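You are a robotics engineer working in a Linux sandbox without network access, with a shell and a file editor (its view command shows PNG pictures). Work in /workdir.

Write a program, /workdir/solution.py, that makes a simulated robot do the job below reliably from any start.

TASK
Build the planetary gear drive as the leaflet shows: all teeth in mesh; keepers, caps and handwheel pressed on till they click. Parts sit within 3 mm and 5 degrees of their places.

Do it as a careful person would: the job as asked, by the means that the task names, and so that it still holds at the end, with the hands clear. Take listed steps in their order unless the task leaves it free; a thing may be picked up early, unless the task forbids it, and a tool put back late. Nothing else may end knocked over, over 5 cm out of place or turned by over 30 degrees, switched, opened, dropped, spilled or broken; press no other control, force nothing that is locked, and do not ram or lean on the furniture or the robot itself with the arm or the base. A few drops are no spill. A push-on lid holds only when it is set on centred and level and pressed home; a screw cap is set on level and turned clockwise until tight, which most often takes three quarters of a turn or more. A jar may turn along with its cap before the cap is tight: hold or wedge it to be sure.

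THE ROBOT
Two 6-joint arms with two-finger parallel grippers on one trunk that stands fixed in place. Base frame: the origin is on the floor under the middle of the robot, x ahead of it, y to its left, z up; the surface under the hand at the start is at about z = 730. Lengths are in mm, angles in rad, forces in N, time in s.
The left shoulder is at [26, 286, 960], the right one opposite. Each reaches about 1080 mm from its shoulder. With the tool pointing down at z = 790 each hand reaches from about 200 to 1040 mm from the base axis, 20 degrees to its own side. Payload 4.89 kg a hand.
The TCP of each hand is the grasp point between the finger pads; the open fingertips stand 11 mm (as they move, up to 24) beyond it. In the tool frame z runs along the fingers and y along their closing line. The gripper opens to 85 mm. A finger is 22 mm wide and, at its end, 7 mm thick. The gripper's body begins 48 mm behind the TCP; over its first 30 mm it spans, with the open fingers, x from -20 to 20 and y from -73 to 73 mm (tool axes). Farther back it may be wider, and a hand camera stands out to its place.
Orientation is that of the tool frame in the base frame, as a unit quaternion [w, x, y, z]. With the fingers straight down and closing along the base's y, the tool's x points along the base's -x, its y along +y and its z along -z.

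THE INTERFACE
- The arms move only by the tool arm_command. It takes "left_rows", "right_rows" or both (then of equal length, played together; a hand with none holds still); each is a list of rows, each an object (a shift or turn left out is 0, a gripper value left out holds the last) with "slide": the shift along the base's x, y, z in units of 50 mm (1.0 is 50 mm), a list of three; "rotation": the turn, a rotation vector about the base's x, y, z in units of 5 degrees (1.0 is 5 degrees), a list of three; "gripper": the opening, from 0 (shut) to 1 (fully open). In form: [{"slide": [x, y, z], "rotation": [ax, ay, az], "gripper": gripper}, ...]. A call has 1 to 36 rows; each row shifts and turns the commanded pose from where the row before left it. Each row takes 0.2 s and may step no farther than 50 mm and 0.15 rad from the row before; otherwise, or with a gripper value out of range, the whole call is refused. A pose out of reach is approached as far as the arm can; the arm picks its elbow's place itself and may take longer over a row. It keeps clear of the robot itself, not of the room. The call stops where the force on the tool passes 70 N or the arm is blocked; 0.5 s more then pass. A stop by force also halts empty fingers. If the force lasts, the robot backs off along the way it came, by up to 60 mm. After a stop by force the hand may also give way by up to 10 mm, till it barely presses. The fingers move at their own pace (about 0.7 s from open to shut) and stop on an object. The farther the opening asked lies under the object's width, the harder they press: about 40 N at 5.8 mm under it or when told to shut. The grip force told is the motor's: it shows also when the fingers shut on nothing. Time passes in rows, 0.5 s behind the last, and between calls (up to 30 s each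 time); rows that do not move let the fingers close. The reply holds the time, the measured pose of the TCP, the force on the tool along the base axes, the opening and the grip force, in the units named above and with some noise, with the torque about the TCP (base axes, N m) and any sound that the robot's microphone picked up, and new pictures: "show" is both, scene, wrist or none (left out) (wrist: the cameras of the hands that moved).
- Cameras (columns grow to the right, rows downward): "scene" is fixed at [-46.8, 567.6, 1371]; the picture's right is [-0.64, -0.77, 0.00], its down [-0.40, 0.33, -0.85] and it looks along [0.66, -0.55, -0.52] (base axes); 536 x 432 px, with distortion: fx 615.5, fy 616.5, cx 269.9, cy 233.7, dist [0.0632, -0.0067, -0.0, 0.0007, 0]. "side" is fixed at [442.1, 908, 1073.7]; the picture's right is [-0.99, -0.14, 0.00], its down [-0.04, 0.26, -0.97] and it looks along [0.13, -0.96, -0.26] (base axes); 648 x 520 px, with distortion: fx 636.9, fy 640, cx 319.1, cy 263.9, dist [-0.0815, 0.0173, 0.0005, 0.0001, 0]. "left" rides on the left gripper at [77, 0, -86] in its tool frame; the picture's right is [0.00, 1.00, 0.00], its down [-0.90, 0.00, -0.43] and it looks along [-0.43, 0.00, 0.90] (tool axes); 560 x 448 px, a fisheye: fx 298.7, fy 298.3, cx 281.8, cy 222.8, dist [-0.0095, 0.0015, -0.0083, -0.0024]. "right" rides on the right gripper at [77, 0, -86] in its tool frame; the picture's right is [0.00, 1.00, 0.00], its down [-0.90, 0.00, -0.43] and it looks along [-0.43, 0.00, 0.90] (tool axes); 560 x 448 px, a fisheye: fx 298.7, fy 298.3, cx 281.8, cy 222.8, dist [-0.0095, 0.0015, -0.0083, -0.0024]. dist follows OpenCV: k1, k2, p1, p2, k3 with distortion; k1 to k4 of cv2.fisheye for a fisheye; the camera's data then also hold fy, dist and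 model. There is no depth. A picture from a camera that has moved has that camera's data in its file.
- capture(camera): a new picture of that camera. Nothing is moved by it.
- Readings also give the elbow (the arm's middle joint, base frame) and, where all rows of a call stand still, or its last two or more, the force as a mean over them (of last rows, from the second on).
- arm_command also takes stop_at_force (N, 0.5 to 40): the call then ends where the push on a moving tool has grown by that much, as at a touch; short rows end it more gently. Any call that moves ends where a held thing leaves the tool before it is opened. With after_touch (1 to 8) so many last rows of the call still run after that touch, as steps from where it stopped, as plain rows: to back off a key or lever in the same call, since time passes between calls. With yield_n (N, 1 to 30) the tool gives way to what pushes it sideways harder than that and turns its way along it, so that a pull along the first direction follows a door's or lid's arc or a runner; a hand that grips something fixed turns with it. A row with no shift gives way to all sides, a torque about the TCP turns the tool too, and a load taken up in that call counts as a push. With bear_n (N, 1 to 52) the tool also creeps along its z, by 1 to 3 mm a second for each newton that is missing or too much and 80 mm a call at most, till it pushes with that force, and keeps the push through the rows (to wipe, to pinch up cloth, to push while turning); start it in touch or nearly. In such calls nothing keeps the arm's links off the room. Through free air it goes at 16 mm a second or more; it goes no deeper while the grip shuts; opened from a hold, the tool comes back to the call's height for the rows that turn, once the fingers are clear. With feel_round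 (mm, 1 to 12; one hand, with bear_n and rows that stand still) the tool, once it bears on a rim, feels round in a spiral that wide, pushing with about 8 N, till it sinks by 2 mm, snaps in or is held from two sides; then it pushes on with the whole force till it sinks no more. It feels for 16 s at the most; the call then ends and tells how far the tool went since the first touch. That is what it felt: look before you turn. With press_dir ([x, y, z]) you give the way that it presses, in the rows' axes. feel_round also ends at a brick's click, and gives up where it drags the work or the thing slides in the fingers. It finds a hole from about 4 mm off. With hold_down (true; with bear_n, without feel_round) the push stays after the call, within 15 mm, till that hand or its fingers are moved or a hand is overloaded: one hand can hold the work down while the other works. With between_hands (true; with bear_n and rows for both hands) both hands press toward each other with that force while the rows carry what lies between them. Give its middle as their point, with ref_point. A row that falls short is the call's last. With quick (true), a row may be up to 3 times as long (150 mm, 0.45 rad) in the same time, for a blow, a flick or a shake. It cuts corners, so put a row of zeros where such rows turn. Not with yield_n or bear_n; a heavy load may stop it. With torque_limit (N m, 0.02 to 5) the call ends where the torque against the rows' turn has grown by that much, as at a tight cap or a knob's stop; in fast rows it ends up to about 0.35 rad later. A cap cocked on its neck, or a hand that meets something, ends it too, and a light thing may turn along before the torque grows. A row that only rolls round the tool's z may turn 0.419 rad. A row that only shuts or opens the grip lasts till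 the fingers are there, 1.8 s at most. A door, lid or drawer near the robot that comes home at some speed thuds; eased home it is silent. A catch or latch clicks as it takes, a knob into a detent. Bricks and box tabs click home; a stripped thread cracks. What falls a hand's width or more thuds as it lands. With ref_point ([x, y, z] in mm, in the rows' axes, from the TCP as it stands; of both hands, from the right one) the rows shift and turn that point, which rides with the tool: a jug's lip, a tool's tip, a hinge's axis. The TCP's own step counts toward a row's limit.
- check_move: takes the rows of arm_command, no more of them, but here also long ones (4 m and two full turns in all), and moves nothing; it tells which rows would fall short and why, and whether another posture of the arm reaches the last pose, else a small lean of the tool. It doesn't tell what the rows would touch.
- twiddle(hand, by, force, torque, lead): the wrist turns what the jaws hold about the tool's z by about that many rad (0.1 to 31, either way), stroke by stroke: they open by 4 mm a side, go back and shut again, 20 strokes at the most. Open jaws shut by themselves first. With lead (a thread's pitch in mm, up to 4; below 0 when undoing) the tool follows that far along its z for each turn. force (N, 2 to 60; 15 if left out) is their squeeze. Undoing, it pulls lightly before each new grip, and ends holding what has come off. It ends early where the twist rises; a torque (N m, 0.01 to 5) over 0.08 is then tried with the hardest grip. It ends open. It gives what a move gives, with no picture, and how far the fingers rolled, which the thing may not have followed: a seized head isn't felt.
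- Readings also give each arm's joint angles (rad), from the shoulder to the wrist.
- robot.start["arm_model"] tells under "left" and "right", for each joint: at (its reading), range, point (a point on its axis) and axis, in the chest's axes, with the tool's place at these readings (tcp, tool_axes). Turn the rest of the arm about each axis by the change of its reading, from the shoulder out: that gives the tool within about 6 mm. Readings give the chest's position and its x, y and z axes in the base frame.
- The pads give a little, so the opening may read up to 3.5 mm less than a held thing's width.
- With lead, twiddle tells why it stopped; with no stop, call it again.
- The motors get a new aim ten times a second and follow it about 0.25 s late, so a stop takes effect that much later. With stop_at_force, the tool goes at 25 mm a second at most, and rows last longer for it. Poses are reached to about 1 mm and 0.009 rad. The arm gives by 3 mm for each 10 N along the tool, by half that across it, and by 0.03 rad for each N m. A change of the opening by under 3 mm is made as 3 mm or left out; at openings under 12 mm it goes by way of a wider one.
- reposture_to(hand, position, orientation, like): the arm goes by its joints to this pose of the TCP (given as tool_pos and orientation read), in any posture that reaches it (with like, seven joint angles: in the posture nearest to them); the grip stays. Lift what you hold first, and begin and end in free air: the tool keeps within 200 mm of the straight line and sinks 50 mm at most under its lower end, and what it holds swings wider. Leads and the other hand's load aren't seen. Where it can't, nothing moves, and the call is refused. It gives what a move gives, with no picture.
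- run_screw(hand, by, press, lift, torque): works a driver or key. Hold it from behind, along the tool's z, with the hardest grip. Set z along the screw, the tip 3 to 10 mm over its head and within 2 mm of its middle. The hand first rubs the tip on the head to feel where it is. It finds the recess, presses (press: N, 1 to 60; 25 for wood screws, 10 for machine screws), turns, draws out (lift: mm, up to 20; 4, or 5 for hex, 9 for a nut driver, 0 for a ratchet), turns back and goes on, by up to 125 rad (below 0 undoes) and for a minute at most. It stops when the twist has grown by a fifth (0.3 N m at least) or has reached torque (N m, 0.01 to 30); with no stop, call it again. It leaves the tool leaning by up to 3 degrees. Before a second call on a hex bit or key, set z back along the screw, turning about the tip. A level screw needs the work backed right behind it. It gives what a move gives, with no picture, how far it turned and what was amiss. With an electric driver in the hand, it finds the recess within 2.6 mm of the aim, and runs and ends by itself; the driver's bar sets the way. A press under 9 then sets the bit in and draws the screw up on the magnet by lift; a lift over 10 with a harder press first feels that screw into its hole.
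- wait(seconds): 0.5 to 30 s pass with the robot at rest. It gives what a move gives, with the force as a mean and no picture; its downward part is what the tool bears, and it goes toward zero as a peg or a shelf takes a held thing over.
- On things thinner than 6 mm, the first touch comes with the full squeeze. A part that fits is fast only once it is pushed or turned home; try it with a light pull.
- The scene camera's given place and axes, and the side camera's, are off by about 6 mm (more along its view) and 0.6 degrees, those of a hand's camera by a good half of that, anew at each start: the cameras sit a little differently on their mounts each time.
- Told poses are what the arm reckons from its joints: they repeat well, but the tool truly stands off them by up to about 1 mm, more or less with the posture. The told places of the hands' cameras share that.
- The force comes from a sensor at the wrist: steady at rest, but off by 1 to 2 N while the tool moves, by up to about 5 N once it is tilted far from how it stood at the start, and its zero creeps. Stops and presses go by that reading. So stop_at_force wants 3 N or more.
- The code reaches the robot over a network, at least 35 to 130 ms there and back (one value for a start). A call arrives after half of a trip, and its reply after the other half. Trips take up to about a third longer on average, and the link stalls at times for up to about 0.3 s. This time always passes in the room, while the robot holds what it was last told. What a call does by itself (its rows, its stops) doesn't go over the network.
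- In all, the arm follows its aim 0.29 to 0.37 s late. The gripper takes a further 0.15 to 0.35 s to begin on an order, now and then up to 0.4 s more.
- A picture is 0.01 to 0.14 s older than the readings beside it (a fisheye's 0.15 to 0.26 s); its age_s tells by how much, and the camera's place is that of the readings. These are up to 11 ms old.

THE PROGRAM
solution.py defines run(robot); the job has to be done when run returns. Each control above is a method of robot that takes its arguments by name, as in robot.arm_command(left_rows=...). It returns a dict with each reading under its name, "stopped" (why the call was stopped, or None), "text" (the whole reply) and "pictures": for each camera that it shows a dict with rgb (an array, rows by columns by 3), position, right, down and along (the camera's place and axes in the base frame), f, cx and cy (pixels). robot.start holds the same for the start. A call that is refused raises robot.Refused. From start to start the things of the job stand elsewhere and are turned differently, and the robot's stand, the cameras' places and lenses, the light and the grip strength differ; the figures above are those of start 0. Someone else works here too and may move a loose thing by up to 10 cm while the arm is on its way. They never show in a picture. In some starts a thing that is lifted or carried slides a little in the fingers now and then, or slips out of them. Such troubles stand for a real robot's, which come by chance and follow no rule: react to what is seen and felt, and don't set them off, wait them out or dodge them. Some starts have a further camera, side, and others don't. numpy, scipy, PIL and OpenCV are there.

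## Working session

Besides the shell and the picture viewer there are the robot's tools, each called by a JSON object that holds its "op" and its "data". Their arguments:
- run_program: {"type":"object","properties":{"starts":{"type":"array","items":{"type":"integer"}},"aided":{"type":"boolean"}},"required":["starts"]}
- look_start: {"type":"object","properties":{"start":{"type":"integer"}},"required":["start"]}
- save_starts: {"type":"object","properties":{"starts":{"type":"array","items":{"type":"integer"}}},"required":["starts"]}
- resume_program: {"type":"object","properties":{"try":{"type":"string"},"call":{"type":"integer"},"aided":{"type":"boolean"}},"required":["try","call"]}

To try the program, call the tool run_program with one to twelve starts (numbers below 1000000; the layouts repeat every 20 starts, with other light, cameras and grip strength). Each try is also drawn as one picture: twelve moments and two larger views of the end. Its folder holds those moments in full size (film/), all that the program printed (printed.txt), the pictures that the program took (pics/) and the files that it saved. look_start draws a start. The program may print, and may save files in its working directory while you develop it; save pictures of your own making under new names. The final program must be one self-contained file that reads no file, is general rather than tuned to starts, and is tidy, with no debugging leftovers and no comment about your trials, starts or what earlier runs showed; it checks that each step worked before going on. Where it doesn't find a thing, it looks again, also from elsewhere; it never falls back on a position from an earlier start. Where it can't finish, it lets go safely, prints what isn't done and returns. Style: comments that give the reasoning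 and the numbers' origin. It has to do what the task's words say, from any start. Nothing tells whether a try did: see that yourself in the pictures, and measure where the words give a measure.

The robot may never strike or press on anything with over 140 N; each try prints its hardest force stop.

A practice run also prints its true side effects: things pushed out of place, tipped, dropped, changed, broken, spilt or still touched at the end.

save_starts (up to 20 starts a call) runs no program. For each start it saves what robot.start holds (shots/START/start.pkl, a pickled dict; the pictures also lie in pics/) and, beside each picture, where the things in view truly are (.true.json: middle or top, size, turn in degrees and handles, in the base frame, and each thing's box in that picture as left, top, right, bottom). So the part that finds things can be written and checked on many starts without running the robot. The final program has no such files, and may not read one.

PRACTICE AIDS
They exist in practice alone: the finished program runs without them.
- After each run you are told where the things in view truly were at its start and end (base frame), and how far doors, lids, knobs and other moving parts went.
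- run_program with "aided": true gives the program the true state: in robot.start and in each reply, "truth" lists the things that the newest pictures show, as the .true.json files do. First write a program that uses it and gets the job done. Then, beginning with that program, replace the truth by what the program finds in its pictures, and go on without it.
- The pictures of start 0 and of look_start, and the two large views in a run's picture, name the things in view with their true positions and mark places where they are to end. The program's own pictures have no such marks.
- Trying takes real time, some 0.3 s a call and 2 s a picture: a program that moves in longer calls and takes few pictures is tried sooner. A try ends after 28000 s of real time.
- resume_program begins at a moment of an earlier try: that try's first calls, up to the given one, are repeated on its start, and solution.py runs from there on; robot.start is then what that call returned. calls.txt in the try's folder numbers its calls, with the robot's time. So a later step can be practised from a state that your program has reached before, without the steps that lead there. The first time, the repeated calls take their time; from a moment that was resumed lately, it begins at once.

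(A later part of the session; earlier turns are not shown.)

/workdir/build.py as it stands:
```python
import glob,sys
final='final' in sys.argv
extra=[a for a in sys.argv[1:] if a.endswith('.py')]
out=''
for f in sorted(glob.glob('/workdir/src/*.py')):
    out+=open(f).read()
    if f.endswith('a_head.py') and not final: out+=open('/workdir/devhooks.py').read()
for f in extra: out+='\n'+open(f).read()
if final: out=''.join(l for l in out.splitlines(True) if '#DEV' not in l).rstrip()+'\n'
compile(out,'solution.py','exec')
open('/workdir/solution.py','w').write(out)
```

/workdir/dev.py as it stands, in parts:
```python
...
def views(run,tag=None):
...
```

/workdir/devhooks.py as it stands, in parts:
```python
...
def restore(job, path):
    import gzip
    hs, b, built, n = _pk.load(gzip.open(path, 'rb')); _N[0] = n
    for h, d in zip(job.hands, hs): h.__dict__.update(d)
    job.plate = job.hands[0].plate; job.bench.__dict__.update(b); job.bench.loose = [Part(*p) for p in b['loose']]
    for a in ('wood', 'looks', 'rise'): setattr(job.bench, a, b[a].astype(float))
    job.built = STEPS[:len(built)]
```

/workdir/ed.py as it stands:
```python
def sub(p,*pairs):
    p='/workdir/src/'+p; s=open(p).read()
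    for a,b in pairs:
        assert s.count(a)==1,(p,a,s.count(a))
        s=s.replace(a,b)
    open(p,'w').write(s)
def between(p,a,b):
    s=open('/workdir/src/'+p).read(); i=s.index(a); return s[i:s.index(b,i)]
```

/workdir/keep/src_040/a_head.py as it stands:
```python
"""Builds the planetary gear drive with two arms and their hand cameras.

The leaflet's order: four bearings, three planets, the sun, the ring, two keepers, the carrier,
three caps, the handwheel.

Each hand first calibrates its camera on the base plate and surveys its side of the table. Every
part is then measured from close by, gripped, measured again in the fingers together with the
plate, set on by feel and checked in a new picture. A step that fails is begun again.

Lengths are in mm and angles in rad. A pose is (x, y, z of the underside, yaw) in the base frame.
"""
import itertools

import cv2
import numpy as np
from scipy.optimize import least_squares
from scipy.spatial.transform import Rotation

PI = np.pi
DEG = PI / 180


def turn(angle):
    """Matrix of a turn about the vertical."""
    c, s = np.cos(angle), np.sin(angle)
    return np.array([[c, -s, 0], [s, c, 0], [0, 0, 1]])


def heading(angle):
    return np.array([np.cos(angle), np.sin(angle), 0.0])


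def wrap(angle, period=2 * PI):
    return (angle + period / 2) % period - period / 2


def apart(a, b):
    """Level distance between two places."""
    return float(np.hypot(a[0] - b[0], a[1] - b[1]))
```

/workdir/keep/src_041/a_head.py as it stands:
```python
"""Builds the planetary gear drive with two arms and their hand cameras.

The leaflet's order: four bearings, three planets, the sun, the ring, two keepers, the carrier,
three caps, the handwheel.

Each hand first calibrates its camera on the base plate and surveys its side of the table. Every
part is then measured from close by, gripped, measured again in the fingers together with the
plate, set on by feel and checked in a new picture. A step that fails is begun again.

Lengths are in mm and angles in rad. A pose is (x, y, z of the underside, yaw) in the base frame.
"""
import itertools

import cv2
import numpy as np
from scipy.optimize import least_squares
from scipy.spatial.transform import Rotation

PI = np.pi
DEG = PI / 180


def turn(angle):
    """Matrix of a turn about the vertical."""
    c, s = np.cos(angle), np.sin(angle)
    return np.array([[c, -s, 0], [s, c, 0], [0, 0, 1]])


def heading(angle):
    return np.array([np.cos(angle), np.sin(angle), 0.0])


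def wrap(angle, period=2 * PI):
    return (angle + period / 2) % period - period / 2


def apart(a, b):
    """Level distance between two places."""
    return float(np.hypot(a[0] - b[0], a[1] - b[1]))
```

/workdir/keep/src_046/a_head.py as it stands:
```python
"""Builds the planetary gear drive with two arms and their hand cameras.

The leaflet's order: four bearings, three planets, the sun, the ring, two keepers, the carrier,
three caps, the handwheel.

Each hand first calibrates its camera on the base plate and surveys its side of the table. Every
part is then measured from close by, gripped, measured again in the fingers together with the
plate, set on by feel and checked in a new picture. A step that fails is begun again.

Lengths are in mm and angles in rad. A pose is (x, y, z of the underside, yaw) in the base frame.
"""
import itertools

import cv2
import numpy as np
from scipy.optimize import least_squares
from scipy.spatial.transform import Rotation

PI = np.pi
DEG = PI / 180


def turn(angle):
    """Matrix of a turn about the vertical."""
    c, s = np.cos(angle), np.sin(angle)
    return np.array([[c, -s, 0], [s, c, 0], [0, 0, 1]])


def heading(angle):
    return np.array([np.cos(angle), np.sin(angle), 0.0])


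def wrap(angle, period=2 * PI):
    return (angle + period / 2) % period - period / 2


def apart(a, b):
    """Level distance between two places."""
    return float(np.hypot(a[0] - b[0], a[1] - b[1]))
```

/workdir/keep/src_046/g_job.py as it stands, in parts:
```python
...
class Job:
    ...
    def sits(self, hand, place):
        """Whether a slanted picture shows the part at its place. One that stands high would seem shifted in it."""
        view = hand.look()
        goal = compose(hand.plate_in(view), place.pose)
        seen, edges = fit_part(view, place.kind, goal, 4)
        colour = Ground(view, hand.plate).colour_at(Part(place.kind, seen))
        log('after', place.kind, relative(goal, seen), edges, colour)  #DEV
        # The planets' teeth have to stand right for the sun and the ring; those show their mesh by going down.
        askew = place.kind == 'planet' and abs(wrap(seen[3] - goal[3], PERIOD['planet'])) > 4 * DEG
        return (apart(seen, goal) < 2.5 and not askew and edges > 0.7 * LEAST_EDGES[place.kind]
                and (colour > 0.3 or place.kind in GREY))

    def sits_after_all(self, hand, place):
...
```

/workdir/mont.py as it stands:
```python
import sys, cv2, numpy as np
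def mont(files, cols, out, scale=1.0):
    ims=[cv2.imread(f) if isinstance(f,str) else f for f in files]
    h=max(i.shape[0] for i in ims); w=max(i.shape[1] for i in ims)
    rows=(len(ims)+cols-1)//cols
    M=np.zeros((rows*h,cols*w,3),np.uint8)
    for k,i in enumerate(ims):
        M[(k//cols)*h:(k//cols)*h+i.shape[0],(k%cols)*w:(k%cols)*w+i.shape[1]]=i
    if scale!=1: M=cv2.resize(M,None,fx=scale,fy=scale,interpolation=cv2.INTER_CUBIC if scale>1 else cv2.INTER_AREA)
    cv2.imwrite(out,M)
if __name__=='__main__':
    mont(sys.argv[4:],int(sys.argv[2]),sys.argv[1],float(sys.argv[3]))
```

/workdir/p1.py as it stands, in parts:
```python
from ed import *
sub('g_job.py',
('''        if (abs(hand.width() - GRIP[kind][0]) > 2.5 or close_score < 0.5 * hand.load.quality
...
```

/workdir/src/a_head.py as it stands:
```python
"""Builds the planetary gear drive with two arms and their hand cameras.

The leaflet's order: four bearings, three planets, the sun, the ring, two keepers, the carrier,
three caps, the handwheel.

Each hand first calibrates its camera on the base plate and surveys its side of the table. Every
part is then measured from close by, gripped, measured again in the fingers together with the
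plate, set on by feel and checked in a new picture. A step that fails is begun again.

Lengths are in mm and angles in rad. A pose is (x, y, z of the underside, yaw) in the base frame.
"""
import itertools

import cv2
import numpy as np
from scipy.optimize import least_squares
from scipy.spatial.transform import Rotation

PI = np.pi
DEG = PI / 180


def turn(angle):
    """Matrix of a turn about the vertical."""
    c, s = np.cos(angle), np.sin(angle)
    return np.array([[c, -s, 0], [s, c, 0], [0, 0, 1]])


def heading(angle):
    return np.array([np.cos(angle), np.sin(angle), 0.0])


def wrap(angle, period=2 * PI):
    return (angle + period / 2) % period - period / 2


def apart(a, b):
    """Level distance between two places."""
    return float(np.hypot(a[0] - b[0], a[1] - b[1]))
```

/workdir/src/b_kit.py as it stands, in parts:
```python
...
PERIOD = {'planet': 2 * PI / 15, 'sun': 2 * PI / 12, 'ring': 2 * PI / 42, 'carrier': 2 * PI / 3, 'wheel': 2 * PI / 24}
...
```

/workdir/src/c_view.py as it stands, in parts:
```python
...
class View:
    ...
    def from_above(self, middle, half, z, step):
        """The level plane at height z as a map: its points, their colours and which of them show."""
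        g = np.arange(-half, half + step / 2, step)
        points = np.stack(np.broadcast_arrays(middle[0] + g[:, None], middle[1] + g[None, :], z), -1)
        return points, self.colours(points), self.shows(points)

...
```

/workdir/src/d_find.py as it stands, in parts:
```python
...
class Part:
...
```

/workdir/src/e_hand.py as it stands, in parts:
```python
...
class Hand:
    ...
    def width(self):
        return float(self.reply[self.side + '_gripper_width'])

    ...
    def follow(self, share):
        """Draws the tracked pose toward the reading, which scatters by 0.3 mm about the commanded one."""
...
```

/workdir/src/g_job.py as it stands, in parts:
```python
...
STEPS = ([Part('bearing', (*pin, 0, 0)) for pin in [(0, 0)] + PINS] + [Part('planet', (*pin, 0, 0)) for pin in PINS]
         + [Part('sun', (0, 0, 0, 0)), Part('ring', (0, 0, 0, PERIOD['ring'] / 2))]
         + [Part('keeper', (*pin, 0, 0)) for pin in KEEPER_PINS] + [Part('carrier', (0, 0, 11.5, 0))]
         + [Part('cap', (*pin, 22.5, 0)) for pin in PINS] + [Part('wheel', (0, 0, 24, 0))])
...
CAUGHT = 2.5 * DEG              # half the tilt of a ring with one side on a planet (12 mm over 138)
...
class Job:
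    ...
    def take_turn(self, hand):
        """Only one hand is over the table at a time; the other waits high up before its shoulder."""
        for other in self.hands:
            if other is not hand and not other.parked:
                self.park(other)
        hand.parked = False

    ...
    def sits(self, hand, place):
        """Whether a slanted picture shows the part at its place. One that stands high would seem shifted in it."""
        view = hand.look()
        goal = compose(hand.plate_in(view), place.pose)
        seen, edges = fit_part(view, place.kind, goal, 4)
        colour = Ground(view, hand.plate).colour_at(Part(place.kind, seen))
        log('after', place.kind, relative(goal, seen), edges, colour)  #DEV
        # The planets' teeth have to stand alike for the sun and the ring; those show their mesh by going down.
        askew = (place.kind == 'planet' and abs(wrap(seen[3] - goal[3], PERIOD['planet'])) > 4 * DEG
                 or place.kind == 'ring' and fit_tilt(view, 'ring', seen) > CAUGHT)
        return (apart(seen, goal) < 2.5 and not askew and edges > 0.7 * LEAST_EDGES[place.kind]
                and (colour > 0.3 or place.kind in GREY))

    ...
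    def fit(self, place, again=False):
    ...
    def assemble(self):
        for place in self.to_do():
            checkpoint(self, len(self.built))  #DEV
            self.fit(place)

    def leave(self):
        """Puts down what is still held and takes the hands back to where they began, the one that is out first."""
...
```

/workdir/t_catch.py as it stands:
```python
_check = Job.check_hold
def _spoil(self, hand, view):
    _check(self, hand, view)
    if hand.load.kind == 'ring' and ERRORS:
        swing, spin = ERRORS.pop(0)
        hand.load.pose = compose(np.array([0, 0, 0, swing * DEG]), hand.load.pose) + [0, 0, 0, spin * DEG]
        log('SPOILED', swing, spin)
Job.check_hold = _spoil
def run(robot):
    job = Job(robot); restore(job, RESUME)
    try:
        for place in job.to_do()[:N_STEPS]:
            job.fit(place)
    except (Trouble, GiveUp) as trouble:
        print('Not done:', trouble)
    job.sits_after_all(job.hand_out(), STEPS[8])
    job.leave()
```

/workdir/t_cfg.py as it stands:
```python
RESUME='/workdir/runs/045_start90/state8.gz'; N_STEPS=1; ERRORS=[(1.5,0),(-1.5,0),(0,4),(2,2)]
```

{"op": "resume_program", "data": {"try": "045_start90", "call": 198}}

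```text
start 90: the program ran to its end; ended at 748 s after 173 calls; force stops 0; side effects: none; picture: runs/047_start90/film.png
truly, at the start (base frame, mm): ball bearing middle [883.0, -69.0, 735.0], turned -127.0 degrees; ball bearing middle [480.0, -333.0, 735.0], turned -142.0 degrees; ball bearing middle [481.0, -75.0, 735.0], turned 17.0 degrees; ball bearing middle [671.0, -343.0, 735.0], turned 36.0 degrees; planet gear middle [695.0, 235.0, 736.0], turned 146.0 degrees; planet gear middle [595.0, 39.0, 736.0], turned -143.0 degrees; planet gear middle [682.0, 99.0, 736.0], turned -156.0 degrees; sun gear middle [886.0, -147.0, 747.0], turned -158.0 degrees; ring gear middle [866.0, 125.0, 736.0], turned -90.0 degrees; planet carrier middle [824.0, -266.0, 735.0], turned 1.0 degrees; pin cap middle [902.0, -244.0, 736.0], turned 51.0 degrees; pin cap middle [572.0, -498.0, 736.0], turned 77.0 degrees; pin cap middle [631.0, -434.0, 736.0], turned -35.0 degrees; ribbed handwheel middle [761.0, -491.0, 738.0], turned 14.0 degrees; ring keeper middle [752.0, 55.0, 740.0], turned 99.0 degrees; ring keeper middle [923.0, -338.0, 740.0], turned 140.0 degrees
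truly, at the end (base frame, mm): ball bearing middle [705.0, -124.0, 743.0], turned -108.0 degrees; ball bearing middle [724.0, -89.0, 743.0], turned -143.0 degrees; ball bearing middle [704.0, -54.0, 743.0], turned -2.0 degrees; ball bearing middle [765.0, -89.0, 743.0], turned 45.0 degrees; planet gear middle [765.0, -89.0, 744.0], turned 144.0 degrees; planet gear middle [704.0, -124.0, 744.0], turned -118.0 degrees; planet gear middle [704.0, -54.0, 744.0], turned -167.0 degrees; sun gear middle [724.0, -89.0, 755.0], turned -150.0 degrees; ring gear middle [724.0, -89.0, 744.0], turned -60.0 degrees; planet carrier middle [824.0, -266.0, 735.0], turned 1.0 degrees; pin cap middle [902.0, -244.0, 736.0], turned 51.0 degrees; pin cap middle [572.0, -498.0, 736.0], turned 77.0 degrees; pin cap middle [631.0, -434.0, 736.0], turned -35.0 degrees; ribbed handwheel middle [761.0, -491.0, 738.0], turned 14.0 degrees; ring keeper middle [752.0, 55.0, 740.0], turned 99.0 degrees; ring keeper middle [923.0, -338.0, 740.0], turned 140.0 degrees
Step 9: the ring caught on a planet.
Step 9: the ring caught on a planet.
Step 9: the ring caught on a planet.
Step 9: the ring caught on a planet.
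```

```bash
cd /workdir && grep -E "^# (teeth|SPOIL|tilt|seat|TROUBLE|after|held|stray|set down)" runs/047_start90/trace.txt | cut -c1-170; awk '/SPOILED 1.5/,/TROUBLE/' runs/047_start90/trace.txt | cut -c1-200;  awk '/TROUBLE/{n++} n==1' runs/047_start90/trace.txt | head -24 | cut -c1-200
```

```text
# teeth [-0.02 -0.01 -0.07] -0.04
# held [ 0.02 -0.07  0.    0.  ] 0.59 0.58 15.1
# SPOILED 1.5 0
# seat gap 3.54 [0.  0.1 2. ]
# seat gap 0.94 [-0.5 -0.1  1.2]
# seated ring [ 0.69 -0.39  0.94]
# tilt 4.22 [ 0.93  1.68  6.02  1.65  5.27 -1.08]
# TROUBLE the ring caught on a planet
# after ring [-4.33  5.41  0.   -0.08] 0.09 0.0
# tilt 6.82 [-3.97 16.46  3.43 -8.4  -3.03  0.59]
# stray ring [865.15 126.29 735.82] axis [ 0.01 -0.    1.  ] [0.76 0.4 ]
# teeth [-0.05 -0.15 -0.11] -0.1
# held [-0.    0.11  0.   -0.  ] 0.59 0.59 15.1
# SPOILED -1.5 0
# seat gap 3.13 [0.2 0.1 2.3]
# seat gap 1.23 [-0.5  0.7  2.7]
# seated ring [0.14 0.2  1.23]
# tilt 6.95 [-2.07 -0.48  9.85  9.09 -0.31  2.93]
# TROUBLE the ring caught on a planet
# after ring [ 4.81 -1.25  0.    0.04] 0.08 0.0
# tilt 5.37 [ 0.6  -2.68 -8.56 -6.42  2.85  0.2 ]
# stray ring [864.22 127.25 736.01] axis [0.01 0.   1.  ] [0.75 0.39]
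# teeth [-0.06 -0.16 -0.11] -0.11
# held [ 0.07 -0.02  0.   -0.  ] 0.5 0.5 15.1
# SPOILED 0 4
# seat gap 10.87 [-0.4  0.3  0.9]
# seat gap -0.23 [-0.5  0.   1.7]
# seated ring [ 0.1   0.43 -0.23]
# tilt 11.51 [-0.32  3.01 14.91 -5.9  13.87  5.81]
# TROUBLE the ring caught on a planet
# after ring [-4.68  5.18  0.   -0.08] 0.09 0.0
# tilt 3.96 [-1.31  1.6   6.68  3.22  4.06 -1.23]
# stray ring [865.02 127.71 736.21] axis [0.01 0.   1.  ] [0.77 0.4 ]
# teeth [-0.04 -0.2  -0.11] -0.12
# held [ 0.2  -0.39  0.   -0.  ] 0.51 0.51 15.1
# SPOILED 2 2
# seat gap 4.96 [0.2 0.  0.3]
# seat gap 3.06 [ 0.1 -0.7  1.7]
# seat gap 2.56 [ 0.5 -0.3  2.5]
# seat gap -1.34 [ 4.6 -1.6  1.2]
# seated ring [-1.58  2.08 -1.34]
# tilt 4.14 [-2.22  3.31  6.74 -5.4  -0.35 -2.99]
# TROUBLE the ring caught on a planet
# after ring [-4.56  4.02  0.   -0.06] 0.09 0.0
# tilt 1.91 [ 0.32 -0.91 -0.98  1.23 -2.17  1.41]
# stray ring [863.19 129.01 736.25] axis [0.01 0.   1.  ] [0.76 0.39]
# teeth [-0.08 -0.04  0.12] 0.02
# held [ 0.07 -0.09  0.    0.  ] 0.61 0.61 15.1
# seat gap -0.48 [ 0.6 -1.1  1.5]
# seated ring [-0.24  0.56 -0.48]
# tilt 0.39 [-0.91  0.73  0.42  0.32 -0.4   0.39]
# after ring [-0.47  0.26  0.    0.01] 0.63 0.95
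# tilt 0.14 [-0.01  0.05  0.08  0.09 -0.16  0.  ]
# after ring [-0.64 -0.    0.    0.01] 0.56 0.98
# tilt 0.17 [ 0.01  0.02 -0.06 -0.22 -0.03 -0.09]
# SPOILED 1.5 0
213 t411 l n9  pos[ 754.4  -149.9   780.44] yaw26 F[0.2, -0.3, 0.1] M[-0.03, 0.02, 0.0] w15.1 g19 
# aim [ 753.91 -150.01  765.2     0.42] reading-aim [ 0.49  0.11 15.24] plate change [ 0.02  0.52  0.39 -0.  ]
214 t414 l n18 {'stop_at_force': 8} pos[ 754.1  -149.8   768.74] yaw24 F[0.0, 0.1, 2.0] M[-0.03, 0.03, 0.02] w15.5 g20 stopped in row 13 (left hand): the force on the tool changed by as much as was as
# seat gap 3.54 [0.  0.1 2. ]
215 t417 l n11 {'stop_at_force': 14} pos[ 754.6  -150.4   766.14] yaw24 F[-0.5, -0.1, 1.2] M[0.02, -0.09, 0.05] w15.5 g20 stopped in row 10 (left hand): the force on the tool changed by as much as was
# seat gap 0.94 [-0.5 -0.1  1.2]
# seated ring [ 0.69 -0.39  0.94]
216 t418 l n1  pos[ 754.   -149.6   766.54] yaw24 F[0.4, 0.0, 1.4] M[0.01, 0.05, 0.04] w15.1 g19 
   view 5
# tilt 4.22 [ 0.93  1.68  6.02  1.65  5.27 -1.08]
# TROUBLE the ring caught on a planet
# TROUBLE the ring caught on a planet
217 t419 l n1  pos[ 754.2  -149.8   766.64] yaw24 F[0.5, 0.3, 1.1] M[-0.04, 0.05, 0.03] w15.1 g19 
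   view 6
218 t422 l n8  pos[ 754.3  -150.1   858.74] yaw24 F[0.2, 0.2, -0.9] M[-0.09, 0.01, -0.02] w15.1 g19 
219 t424 l n7  pos[861.    59.   858.84] yaw24 F[0.2, 0.0, 0.4] M[-0.08, -0.01, 0.01] w15.1 g20 
220 t430 l n24 {'stop_at_force': 6} pos[861.3   58.9  769.34] yaw-4 F[0.8, 0.2, 0.5] M[-0.07, 0.11, 0.01] w15.1 g19 
221 t433 l n13 {'stop_at_force': 4} pos[861.4   58.9  756.44] yaw-4 F[0.5, -0.1, 0.9] M[-0.03, -0.09, -0.01] w15.1 g19 stopped in row 12 (left hand): the force on the tool changed by as much as was as
222 t434 l n1  pos[861.5   58.9  756.34] yaw-4 F[-0.1, 0.5, 1.2] M[-0.07, -0.04, -0.01] w27.4 g0 
223 t435 l n4  pos[861.1   59.2  813.44] yaw-4 F[0.5, -0.3, -0.2] M[0.02, 0.08, -0.01] w27.4 g0 
224 t438 l n7  pos[724.5  -88.8  828.84] yaw-4 F[0.2, 0.3, 0.2] M[-0.05, 0.04, 0.0] w85.3 g0 
225 t439 l n1  pos[724.6  -88.6  828.84] yaw0 F[0.4, 0.2, 0.5] M[-0.04, 0.06, -0.01] w85.3 g0 
   view 7
# after ring [-4.33  5.41  0.   -0.08] 0.09 0.0
# tilt 6.82 [-3.97 16.46  3.43 -8.4  -3.03  0.59]
226 t442 l n9  pos[890.7  126.8  913.84] yaw0 F[-0.4, -1.1, 0.5] M[0.14, -0.07, 0.0] w85.3 g0 
227 t444 l n1  pos[890.7  126.7  913.94] yaw0 F[-0.3, -1.0, 0.5] M[0.13, -0.05, 0.0] w85.3 g0 
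   view 8
# blobs [823.94 126.72] [([866.0, 127.0], 0.88)]
228 t446 l n2  pos[897.3  126.7  884.34] yaw0 F[0.4, 0.4, 1.8] M[-0.08, 0.04, -0.01] w85.3 g0 
229 t447 l n1  pos[897.3  126.8  884.44] yaw0 F[0.6, 0.2, 1.6] M[-0.04, 0.07, -0.02] w85.3 g0 
   view 9
230 t449 l n5  pos[907.4  282.9  884.34] yaw0 F[-0.2, -0.1, 0.3] M[-0.01, -0.07, -0.02] w85.3 g0 
231 t450 l n1  pos[907.4  282.8  884.24] yaw0 F[0.1, -0.1, -0.1] M[-0.03, -0.01, -0.02] w85.3 g0 
   view 10
```

```bash
cd /workdir && cat > t_catch2.py <<'E'
_tilt = fit_tilt
def fit_tilt(view, kind, pose):
    t = _tilt(view, kind, pose)
    return 0 if view.opening < 18 else t        # blind while the ring is held
_set_on, _sits = Job.set_on, Job.sits
def _turned(self, hand, place, side, higher):
    if place.kind == 'planet':
        place = Part('planet', place.pose + [0, 0, 0, SPINS[len(self.built) - 4] * DEG])
    _set_on(self, hand, place, side, higher)
Job.set_on = _turned
Job.sits = lambda self, hand, place: _sits(self, hand, place) or place.kind == 'planet' and hand.width() < 80
E
grep "STEP 4 " runs/045_start73/trace.txt;  grep "STEP 4 " runs/045_start90/trace.txt; echo "RESUME='/workdir/runs/045_start73/state4.gz'; N_STEPS=5; SPINS=(9,14,5); ERRORS=[(1.5,0),(-1.5,0),(0,4)]" > t_cfg.py; python3 build.py t_catch.py t_catch2.py t_cfg.py
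```

```text
# STEP 4 after call 144
# STEP 4 after call 127
```

{"op": "resume_program", "data": {"try": "045_start73", "call": 144}}

```text
start 73: the program ran to its end; ended at 443 s after 91 calls; force stops 0; side effects: none; picture: runs/048_start73/film.png
truly, at the start (base frame, mm): ball bearing middle [618.0, -189.0, 735.0], turned 110.0 degrees; ball bearing middle [427.0, -319.0, 735.0], turned -34.0 degrees; ball bearing middle [520.0, -299.0, 735.0], turned -60.0 degrees; ball bearing middle [598.0, -241.0, 735.0], turned 150.0 degrees; planet gear middle [576.0, 178.0, 736.0], turned -84.0 degrees; planet gear middle [337.0, 141.0, 736.0], turned 9.0 degrees; planet gear middle [500.0, 247.0, 736.0], turned 25.0 degrees; sun gear middle [431.0, 48.0, 747.0], turned 150.0 degrees; ring gear middle [704.0, 238.0, 736.0], turned 96.0 degrees; planet carrier middle [670.0, -349.0, 735.0], turned -53.0 degrees; pin cap middle [427.0, -126.0, 736.0], turned 38.0 degrees; pin cap middle [814.0, -49.0, 736.0], turned -82.0 degrees; pin cap middle [615.0, -129.0, 736.0], turned -24.0 degrees; ribbed handwheel middle [784.0, 23.0, 738.0], turned -86.0 degrees; ring keeper middle [510.0, 56.0, 740.0], turned 90.0 degrees; ring keeper middle [743.0, -110.0, 740.0], turned -71.0 degrees
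truly, at the end (base frame, mm): ball bearing middle [606.0, 45.0, 743.0], turned 100.0 degrees; ball bearing middle [605.0, -25.0, 743.0], turned -21.0 degrees; ball bearing middle [626.0, 10.0, 743.0], turned -60.0 degrees; ball bearing middle [666.0, 10.0, 743.0], turned 151.0 degrees; planet gear middle [605.0, -25.0, 744.0], turned -68.0 degrees; planet gear middle [666.0, 10.0, 744.0], turned 6.0 degrees; planet gear middle [606.0, 45.0, 744.0], turned 8.0 degrees; sun gear middle [626.0, 10.0, 755.0], turned 140.0 degrees; ring gear middle [625.0, 10.0, 744.0], turned 70.0 degrees; planet carrier middle [670.0, -349.0, 735.0], turned -53.0 degrees; pin cap middle [427.0, -126.0, 736.0], turned 38.0 degrees; pin cap middle [814.0, -49.0, 736.0], turned -82.0 degrees; pin cap middle [615.0, -129.0, 736.0], turned -24.0 degrees; ribbed handwheel middle [784.0, 23.0, 738.0], turned -86.0 degrees; ring keeper middle [510.0, 56.0, 740.0], turned 90.0 degrees; ring keeper middle [743.0, -110.0, 740.0], turned -71.0 degrees
```

```bash
cd /workdir && grep -E "^# (teeth|SPOIL|tilt|seat|TROUBLE|after|held|stray|set down)" runs/048_start73/trace.txt | cut -c1-170; grep "STEP 8 " runs/045_start88/trace.txt;  echo "RESUME='/workdir/runs/045_start88/state8.gz'; N_STEPS=1; SPINS=(9,14,5); ERRORS=[(2,0),(-2,0),(0,4),(-2,-2),(2,3)]" > t_cfg.py; python3 build.py t_catch.py t_catch2.py t_cfg.py
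```

```text
# held [-0.17 -0.12  0.   -0.02] 0.46 0.43 49.6
# seat gap -0.17 [-0.7  0.3  0.7]
# seated planet [ 0.31 -0.24 -0.17]
# after planet [ 0.24 -0.16  0.    0.16] 0.56 0.75
# held [-0.09  0.14  0.   -0.01] 0.45 0.45 49.6
# seat gap -0.47 [-0.2  0.7  0.3]
# seated planet [ 0.04  0.4  -0.47]
# after planet [ 0.61  0.43  0.   -0.16] 0.61 0.77
# held [ 0.51 -0.04  0.   -0.01] 0.42 0.42 49.6
# seat gap -0.33 [-0.3  0.5  0.1]
# seated planet [ 0.15  0.25 -0.33]
# after planet [0.53 0.26 0.   0.09] 0.59 0.75
# teeth [0.39 0.61 0.22] 0.42
# held [-0.05 -0.01  0.    0.02] 0.35 0.35 15.6
# seat gap 10.48 [-0.1  0.5 -0.3]
# seat gap -0.42 [-0.3  0.3  0.7]
# seated sun [-0.04 -0.12 -0.42]
# after sun [ 0.24  0.17  0.   -0.17] 0.46 0.8
# teeth [0.36 0.48 0.25] 0.36
# held [0.11 0.1  0.   0.  ] 0.54 0.54 15.2
# SPOILED 1.5 0
# seat gap -0.27 [-0.6  0.3  0.6]
# seated ring [ 0.41 -0.25 -0.27]
# tilt 0.26 [-0.14  0.94  0.79 -0.12 -0.32 -1.55]
# after ring [-0.56  0.14  0.    0.04] 0.63 0.97
# tilt 0.47 [-0.12  0.08  0.22 -0.19  0.58 -0.25]
# after ring [-0.4   0.29  0.    0.03] 0.64 0.98
# tilt 0.38 [-0.05  0.11  0.04 -0.4  -0.28 -0.18]
# STEP 8 after call 274
```

{"op": "resume_program", "data": {"try": "045_start88", "call": 274}}

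```text
start 88: the program ran to its end; ended at 682 s after 83 calls; force stops 0; side effects: none; picture: runs/049_start88/film.png
truly, at the start (base frame, mm): ball bearing middle [505.0, -298.0, 735.0], turned 116.0 degrees; ball bearing middle [875.0, -226.0, 735.0], turned -148.0 degrees; ball bearing middle [802.0, -152.0, 735.0], turned 151.0 degrees; ball bearing middle [829.0, -249.0, 735.0], turned -51.0 degrees; planet gear middle [621.0, 213.0, 736.0], turned 78.0 degrees; planet gear middle [673.0, 351.0, 736.0], turned -135.0 degrees; planet gear middle [581.0, 94.0, 736.0], turned 39.0 degrees; sun gear middle [894.0, 66.0, 747.0], turned -90.0 degrees; ring gear middle [842.0, 283.0, 736.0], turned 80.0 degrees; planet carrier middle [623.0, -206.0, 735.0], turned 179.0 degrees; pin cap middle [836.0, 132.0, 736.0], turned -9.0 degrees; pin cap middle [831.0, -334.0, 736.0], turned 170.0 degrees; pin cap middle [548.0, -90.0, 736.0], turned 128.0 degrees; ribbed handwheel middle [704.0, -379.0, 738.0], turned -50.0 degrees; ring keeper middle [745.0, -169.0, 740.0], turned 170.0 degrees; ring keeper middle [571.0, -2.0, 740.0], turned 6.0 degrees
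truly, at the end (base frame, mm): ball bearing middle [725.0, 11.0, 743.0], turned 119.0 degrees; ball bearing middle [706.0, -25.0, 743.0], turned -119.0 degrees; ball bearing middle [706.0, 46.0, 743.0], turned -101.0 degrees; ball bearing middle [766.0, 11.0, 743.0], turned -46.0 degrees; planet gear middle [706.0, 46.0, 744.0], turned 48.0 degrees; planet gear middle [766.0, 11.0, 744.0], turned -138.0 degrees; planet gear middle [706.0, -24.0, 744.0], turned 80.0 degrees; sun gear middle [725.0, 11.0, 755.0], turned -95.0 degrees; ring gear middle [728.0, 10.0, 744.0], turned 44.0 degrees; planet carrier middle [623.0, -206.0, 735.0], turned 179.0 degrees; pin cap middle [836.0, 132.0, 736.0], turned -9.0 degrees; pin cap middle [831.0, -334.0, 736.0], turned 170.0 degrees; pin cap middle [548.0, -90.0, 736.0], turned 128.0 degrees; ribbed handwheel middle [704.0, -379.0, 738.0], turned -50.0 degrees; ring keeper middle [745.0, -169.0, 740.0], turned 170.0 degrees; ring keeper middle [571.0, -2.0, 740.0], turned 6.0 degrees
Step 9: the ring is not seen at its place.
```

```bash
cd /workdir && grep -E "^# (teeth|SPOIL|tilt|seat|TROUBLE|after|held|stray|set down)" runs/049_start88/trace.txt | cut -c1-170; python3 - <<'E'
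from dev import *
V=views('049_start88')
v=V[-1]; p=v.info['plate']
pts,col,sh=v.from_above(p[:2],95,p[2]+12,0.2)
cv2.imwrite('v/a.png',(255*(col/255)**0.7).astype(np.uint8)[::-1,::-1,::-1])
E
```

```text
# teeth [0.02 0.04 0.01] 0.03
# held [-0.   -0.38  0.    0.  ] 0.53 0.53 15.2
# SPOILED 2 0
# seat gap 2.89 [-0.6 -0.6  0.6]
# seat gap -0.11 [-0.7 -0.6  0.8]
# seated ring [ 0.56 -0.16 -0.11]
# tilt 5.1 [-0.5   0.83  7.2  -6.02  2.89 -2.04]
# after ring [-0.36  0.7   0.   -0.02] 0.38 0.95
# tilt 5.29 [-0.75 -0.36  6.8  -6.03  3.4  -0.56]
# TROUBLE the ring is not seen at its place
# after ring [-0.08  1.86  0.   -0.03] 0.36 0.95
# tilt 5.45 [-0.76 -1.23  6.67 -6.48  2.98  0.24]
# stray ring [725.08  11.02 751.15] axis [0.04 0.09 1.  ] [0.86 0.38]
# stray grip [659.4   26.11 771.71] [-102.94    0.     -5.4 ] 15.2 6.0 cost 0.9 room 3.05
# set down [500.03 139.89 734.8 ] [-0.3 -1.1  0.7]
# stray ring [500.54 141.24 735.89] axis [0.01 0.   1.  ] [0.74 0.45]
# teeth [ 0.15 -0.05  0.02] 0.05
# held [-0.1  -0.17  0.    0.  ] 0.54 0.54 15.2
# SPOILED -2 0
# seat gap 4.31 [-0.7 -0.5  1.4]
# seat gap 3.61 [-0.2 -0.5  1.9]
# seat gap 3.21 [-0.5 -0.5  2.3]
# seat gap -2.29 [-0.4 -0.4  1.5]
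# seated ring [ 0.24  1.2  -2.29]
# tilt 0.43 [ 3.03  0.41  0.79 -0.43 -0.37  1.7 ]
# after ring [ 2.35 -0.32  0.    0.03] 0.6 0.95
# tilt 0.33 [-0.03  0.1   0.07 -0.35  0.24 -0.11]
# after ring [ 2.58 -0.09  0.    0.03] 0.62 0.97
# tilt 0.27 [-0.12 -0.02  0.16 -0.34  0.1  -0.14]
```

View /workdir/v/a.png

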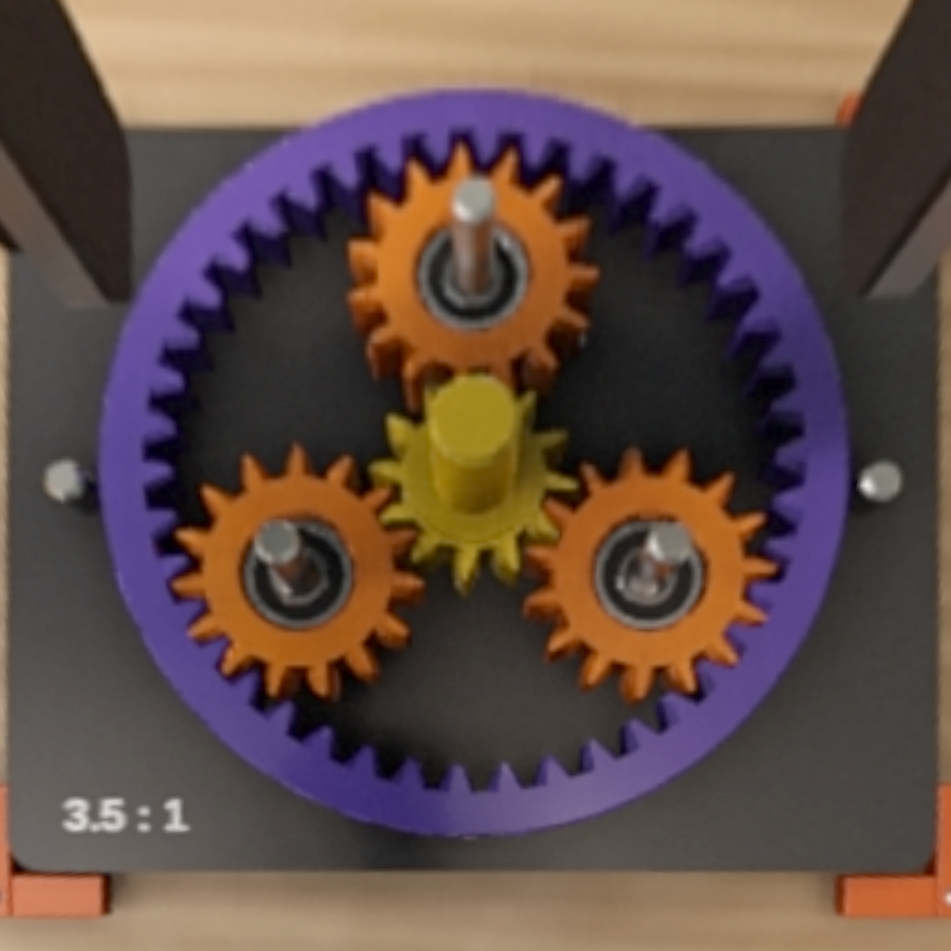

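```bash
cd /workdir && python3 - <<'E'
import glob,re,numpy as np
v=[]
for f in sorted(glob.glob('runs/*/trace.txt')):
    for l in open(f):
        m=re.match(r'# after ring \[(.*?)\] (\S+) (\S+)',l)
        if m:
            try:
                p=np.array(m.group(1).split(),float); e=float(m.group(2))
            except: continue
            if e>0.45: v.append((round(float(np.hypot(*p[:2])),2),f.split('/')[1],p[:2].tolist(),e))
v.sort(reverse=True); print(len(v)); print(*v[:14],sep='\n')
a=np.array([x[0] for x in v]); print(np.percentile(a,[50,90,97]))
E
```

```text
54
(2.58, '049_start88', [2.58, -0.09], 0.62)
(2.37, '049_start88', [2.35, -0.32], 0.6)
(1.79, '037_start133', [1.58, -0.85], 0.69)
(1.5, '012_start5', [1.38, -0.59], 0.64)
(1.41, '014_start21', [1.08, -0.91], 0.69)
(1.29, '011_start2', [-1.26, 0.27], 0.63)
(1.25, '032_start118', [1.1, -0.6], 0.66)
(1.23, '014_start23', [1.2, -0.27], 0.62)
(1.21, '037_start124', [1.21, -0.04], 0.66)
(1.06, '045_start73', [0.7, -0.79], 0.63)
(1.06, '025_start6', [1.05, -0.17], 0.6)
(1.0, '014_start20', [0.96, -0.28], 0.63)
(0.96, '014_start19', [0.93, -0.25], 0.66)
(0.94, '014_start26', [0.03, -0.94], 0.65)
[0.705  1.278  2.0278]
```

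```bash
cd /workdir && python3 - <<'E'
from ed import *
sub('g_job.py',
('''        askew = (place.kind == 'planet' and abs(wrap(seen[3] - goal[3], PERIOD['planet'])) > 4 * DEG
                 or place.kind == 'ring' and fit_tilt(view, 'ring', seen) > CAUGHT)
''','''        askew = place.kind == 'planet' and abs(wrap(seen[3] - goal[3], PERIOD['planet'])) > 4 * DEG
        if place.kind == 'ring':    # with one tooth too many between two planets, it lies 2.5 mm off centre
            askew = apart(seen, goal) > 2 or fit_tilt(view, 'ring', seen) > CAUGHT
'''))
E
python3 build.py t_catch.py t_catch2.py t_cfg.py
```

```text
(no output)
```

{"op": "resume_program", "data": {"try": "045_start88", "call": 274}}

```text
start 88: the program ran to its end; ended at 677 s after 82 calls; force stops 0; side effects: none; picture: runs/050_start88/film.png
truly, at the start (base frame, mm): ball bearing middle [505.0, -298.0, 735.0], turned 116.0 degrees; ball bearing middle [875.0, -226.0, 735.0], turned -148.0 degrees; ball bearing middle [802.0, -152.0, 735.0], turned 151.0 degrees; ball bearing middle [829.0, -249.0, 735.0], turned -51.0 degrees; planet gear middle [621.0, 213.0, 736.0], turned 78.0 degrees; planet gear middle [673.0, 351.0, 736.0], turned -135.0 degrees; planet gear middle [581.0, 94.0, 736.0], turned 39.0 degrees; sun gear middle [894.0, 66.0, 747.0], turned -90.0 degrees; ring gear middle [842.0, 283.0, 736.0], turned 80.0 degrees; planet carrier middle [623.0, -206.0, 735.0], turned 179.0 degrees; pin cap middle [836.0, 132.0, 736.0], turned -9.0 degrees; pin cap middle [831.0, -334.0, 736.0], turned 170.0 degrees; pin cap middle [548.0, -90.0, 736.0], turned 128.0 degrees; ribbed handwheel middle [704.0, -379.0, 738.0], turned -50.0 degrees; ring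 keeper middle [745.0, -169.0, 740.0], turned 170.0 degrees; ring keeper middle [571.0, -2.0, 740.0], turned 6.0 degrees
truly, at the end (base frame, mm): ball bearing middle [706.0, -25.0, 743.0], turned -123.0 degrees; ball bearing middle [705.0, 45.0, 743.0], turned -93.0 degrees; ball bearing middle [766.0, 10.0, 743.0], turned -40.0 degrees; planet gear middle [706.0, 45.0, 744.0], turned 50.0 degrees; planet gear middle [765.0, 9.0, 744.0], turned -144.0 degrees; planet gear middle [706.0, -25.0, 744.0], turned 77.0 degrees; sun gear middle [725.0, 10.0, 755.0], turned -93.0 degrees; ring gear middle [726.0, 9.0, 744.0], turned -102.0 degrees; planet carrier middle [623.0, -206.0, 735.0], turned 179.0 degrees; pin cap middle [836.0, 132.0, 736.0], turned -9.0 degrees; pin cap middle [831.0, -334.0, 736.0], turned 170.0 degrees; pin cap middle [548.0, -90.0, 736.0], turned 128.0 degrees; ribbed handwheel middle [704.0, -379.0, 738.0], turned -50.0 degrees; ring keeper middle [745.0, -169.0, 740.0], turned 170.0 degrees; ring keeper middle [571.0, -2.0, 740.0], turned 6.0 degrees; gear drive base middle [725.0, 10.0, 750.0], turned -90.0 degrees
Step 9: the ring is not seen at its place.
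```

```bash
cd /workdir && grep -E "^# (teeth|SPOIL|tilt|seated|TROUBLE|after|stray|set down)" runs/050_start88/trace.txt | cut -c1-170
```

```text
# teeth [0.02 0.04 0.01] 0.03
# SPOILED 2 0
# seated ring [ 0.82 -0.27 -0.11]
# tilt 5.11 [-0.31  0.94  7.29 -6.47  1.7  -2.2 ]
# after ring [-0.46  0.43  0.   -0.02] 0.39 0.95
# tilt 5.31 [-0.85 -0.34  6.53 -5.73  3.93 -0.62]
# TROUBLE the ring is not seen at its place
# after ring [-0.22  1.67  0.   -0.03] 0.36 0.95
# tilt 5.31 [-0.86 -1.29  6.44 -6.12  3.3   0.15]
# stray ring [725.    10.64 751.12] axis [0.05 0.08 1.  ] [0.87 0.38]
# stray grip [769.34 -40.07 772.43] [41.16  0.    5.22] 15.2 6.0 cost 0.91 room 3.71
# set down [719.78 260.02 734.34] [-0.1 -0.8  1.4]
# stray ring [719.75 260.33 736.  ] axis [0.01 0.01 1.  ] [0.76 0.45]
# teeth [-0.15 -0.05  0.02] -0.07
# SPOILED -2 0
# seated ring [-1.38 -0.02 -1.69]
# tilt 1.07 [ 1.25 -1.19  2.14 -1.24  0.64  2.08]
# after ring [ 0.48 -1.5   0.    0.02] 0.61 0.97
# tilt 0.09 [-0.15  0.19  0.51 -0.12 -0.02 -0.13]
# after ring [ 0.66 -1.21  0.    0.02] 0.61 0.97
# tilt 0.44 [-0.01  0.01 -0.07 -0.58  0.04 -0.2 ]
```

```bash
cd /workdir && tail -2 runs/049_start88/calls.txt; cat > t_skip.py <<'E'
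def run(robot):
    job = Job(robot); restore(job, '/workdir/runs/045_start88/state8.gz')
    for hand in job.hands:
        hand.follow(1); hand.parked = False
    try:
        job.take_turn(job.hands[0])
        job.fit(STEPS[8], again=True)
        job.assemble()
    except (Trouble, GiveUp) as trouble:
        print('Not done:', trouble)
    job.leave()
E
python3 build.py t_skip.py
```

```text
356 679.7 s arm_command
357 682.2 s arm_command
```

{"op": "resume_program", "data": {"try": "049_start88", "call": 357}}

```text
start 88: the program ran to its end; ended at 1025 s after 180 calls; force stops 0; side effects: none; picture: runs/051_start88/film.png
truly, at the start (base frame, mm): ball bearing middle [505.0, -298.0, 735.0], turned 116.0 degrees; ball bearing middle [875.0, -226.0, 735.0], turned -148.0 degrees; ball bearing middle [802.0, -152.0, 735.0], turned 151.0 degrees; ball bearing middle [829.0, -249.0, 735.0], turned -51.0 degrees; planet gear middle [621.0, 213.0, 736.0], turned 78.0 degrees; planet gear middle [673.0, 351.0, 736.0], turned -135.0 degrees; planet gear middle [581.0, 94.0, 736.0], turned 39.0 degrees; sun gear middle [894.0, 66.0, 747.0], turned -90.0 degrees; ring gear middle [842.0, 283.0, 736.0], turned 80.0 degrees; planet carrier middle [623.0, -206.0, 735.0], turned 179.0 degrees; pin cap middle [836.0, 132.0, 736.0], turned -9.0 degrees; pin cap middle [831.0, -334.0, 736.0], turned 170.0 degrees; pin cap middle [548.0, -90.0, 736.0], turned 128.0 degrees; ribbed handwheel middle [704.0, -379.0, 738.0], turned -50.0 degrees; ring keeper middle [745.0, -169.0, 740.0], turned 170.0 degrees; ring keeper middle [571.0, -2.0, 740.0], turned 6.0 degrees
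truly, at the end (base frame, mm): ball bearing middle [705.0, -25.0, 743.0], turned -120.0 degrees; ball bearing middle [705.0, 45.0, 743.0], turned -101.0 degrees; planet gear middle [706.0, 46.0, 744.0], turned 52.0 degrees; planet gear middle [765.0, 10.0, 744.0], turned -139.0 degrees; planet gear middle [706.0, -24.0, 744.0], turned 79.0 degrees; sun gear middle [725.0, 10.0, 755.0], turned -96.0 degrees; ring gear middle [726.0, 10.0, 744.0], turned 10.0 degrees; planet carrier middle [720.0, 1.0, 754.0], turned 150.0 degrees; pin cap middle [705.0, -25.0, 767.0], turned -10.0 degrees; pin cap middle [705.0, 45.0, 767.0], turned 170.0 degrees; pin cap middle [766.0, 10.0, 767.0], turned 127.0 degrees; ribbed handwheel middle [725.0, 10.0, 770.0], turned -47.0 degrees; ring keeper middle [725.0, 93.0, 749.0], turned 170.0 degrees; ring keeper middle [725.0, -73.0, 749.0], turned 6.0 degrees; gear drive base middle [725.0, 10.0, 750.0], turned -90.0 degrees
```

```bash
cd /workdir && grep -E "^# (teeth|SPOIL|tilt|seated|TROUBLE|after|stray|set down)" runs/051_start88/trace.txt | cut -c1-170
```

```text
# after ring [ 2.58 -0.14  0.    0.03] 0.61 0.97
# stray ring [728.26  10.57 744.15] axis [ 0.01 -0.    1.  ] [0.83 0.38]
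# stray grip [661.77  -0.47 764.06] [-80.58   0.     0.1 ] 15.2 6.0 cost 0.75 room 2.64
# set down [499.91 139.87 735.85] [-0.3 -0.3  0.1]
# stray ring [500.64 140.03 735.87] axis [0.01 0.   1.  ] [0.74 0.47]
# teeth [0.24 0.02 0.32] 0.17
# seated ring [ 0.97 -0.4  -0.21]
# tilt 0.24 [ 2.04  0.54  0.72 -0.26 -0.18  0.2 ]
# after ring [ 1.37 -0.64  0.    0.03] 0.61 0.97
# tilt 0.11 [-0.14  0.18  0.3  -0.07  0.13 -0.13]
# seated keeper [0.72 0.48 2.66]
# after keeper [0.12 0.17 0.   0.  ] 0.76 0.37
# seated keeper [ 0.6  -0.05  2.51]
# after keeper [-0.1   0.24  0.    0.  ] 0.8 1.0
# seated carrier [0.16 0.28 0.84]
# after carrier [-0.5 -0.1  0.   0. ] 0.56 0.68
# seated cap [-0.02 -0.44  0.64]
# after cap [-0.21 -0.05  0.    0.  ] 0.58 1.0
# seated cap [0.17 0.11 0.82]
# after cap [-0.21  0.23  0.    0.  ] 0.47 1.0
# seated cap [-0.05  0.05  0.71]
# after cap [-0.05  0.57  0.    0.  ] 0.41 1.0
# seated wheel [0.69 0.62 1.58]
# after wheel [-0.55  0.04  0.   -0.02] 0.45 0.96
```

```bash
cd /workdir && python3 build.py final && cp solution.py keep/final_052.py && rm -rf keep/src_052 && cp -r src keep/src_052; awk 'length($0)>120' solution.py; python3 /tmp/unused.py; grep -nE "DEV|TAG|[^.]\blog\(|open\(|trace|truth" solution.py; diff keep/final_046.py solution.py
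```

```text
never read: ['_', '__init__', 'run']
undefined: []
278a279,294
> def fit_tilt(view, kind, pose):
>     """How far a part near this pose is tilted, by a random search in all six freedoms that narrows down."""
>     edges = visible_edges(view, kind, pose)
>     along = np.c_[-edges[:, 4], edges[:, 3], np.zeros(len(edges))]
>     rng = np.random.default_rng(0)
>     changes = np.zeros((60, 6))         # a shift, and a turn that is measured at the rim
>     for number, step in zip(np.geomspace(40, 3, 20).astype(int), np.geomspace(3, 0.1, 20)):
>         shake = rng.normal(0, step, (len(changes), 20, 6))
>         shake[:, 0] = 0
>         changes = (changes[:, None] + shake).reshape(-1, 6)
>         axes = (turn(pose[3]) @ Rotation.from_rotvec(changes[:, 3:] / RADIUS[kind]).as_matrix()).transpose(0, 2, 1)
>         points = edges[:, :3] @ axes + pose[:3] + changes[:, None, :3]
>         changes = changes[np.argsort(-edges_at(view, points, along @ axes, 1.0, 8).mean(1))[:number]]
>     return np.hypot(*changes[0, 3:5]) / RADIUS[kind]
> 
> 
1004a1021
> CAUGHT = 2.5 * DEG              # half the tilt of a ring with one side on a planet (12 mm over 138)
1158a1176,1180
>     def over(self, hand, place):
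>         """Goes above a place on the plate, where the camera sees the whole drive past the open fingers."""
>         self.take_turn(hand)
>         self.travel(hand, put(place.pose[:3] * [1, 1, 0] + [0, 0, 90], hand.plate), 0.0, 85)
> 
1430a1453,1465
>     def turned_to_mesh(self, place):
>         """The sun's or the ring's place, turned to suit the planets, which may have spun on their bearings."""
>         hand = self.hand_out()
>         self.over(hand, place)
>         view = hand.look()
>         plate = hand.plate_in(view)
>         goals = [compose(plate, part.pose) for part in self.built if part.kind == 'planet']
>         teeth = np.array([fit_part(view, 'planet', goal, 2)[0][3] - goal[3] for goal in goals]) / PERIOD['planet']
>         # The planet that fits worst decides. The ring turns with the planets, the sun against them.
>         share = min(np.arange(-0.5, 0.5, 0.01), key=lambda share: np.abs(wrap(teeth - share, 1)).max())
>         sense = 1 if place.kind == 'ring' else -1
>         return Part(place.kind, place.pose + [0, 0, 0, sense * share * PERIOD[place.kind]])
> 
1478a1514,1516
>         # The pads let the ring tip, so the hand can come all the way down while the far side stays up.
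>         if kind == 'ring' and fit_tilt(hand.look(), kind, goal) > CAUGHT:
>             raise Trouble('the ring caught on a planet')
1505c1543
<         # The planets' teeth have to stand right for the sun and the ring; those show their mesh by going down.
---
>         # The planets' teeth have to stand alike for the sun and the ring; those show their mesh by going down.
1506a1545,1546
>         if place.kind == 'ring':    # with one tooth too many between two planets, it lies 2.5 mm off centre
>             askew = apart(seen, goal) > 2 or fit_tilt(view, 'ring', seen) > CAUGHT
1511,1513c1551,1552
<         """A second look, with open fingers: a part that slipped just over its pin may have dropped home."""
<         self.take_turn(hand)
<         self.travel(hand, put(place.pose[:3] * [1, 1, 0] + [0, 0, 90], hand.plate), 0.0, 85)
---
>         """A second look: a part that slipped just over its pin may have dropped home."""
>         self.over(hand, place)
1557a1597
>             aim = self.turned_to_mesh(place) if place.kind in ('sun', 'ring') else place
1561c1601
<             self.set_on(hand, place, self.pick(hand, part, ground, higher), higher)
---
>             self.set_on(hand, aim, self.pick(hand, part, ground, higher), higher)
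```

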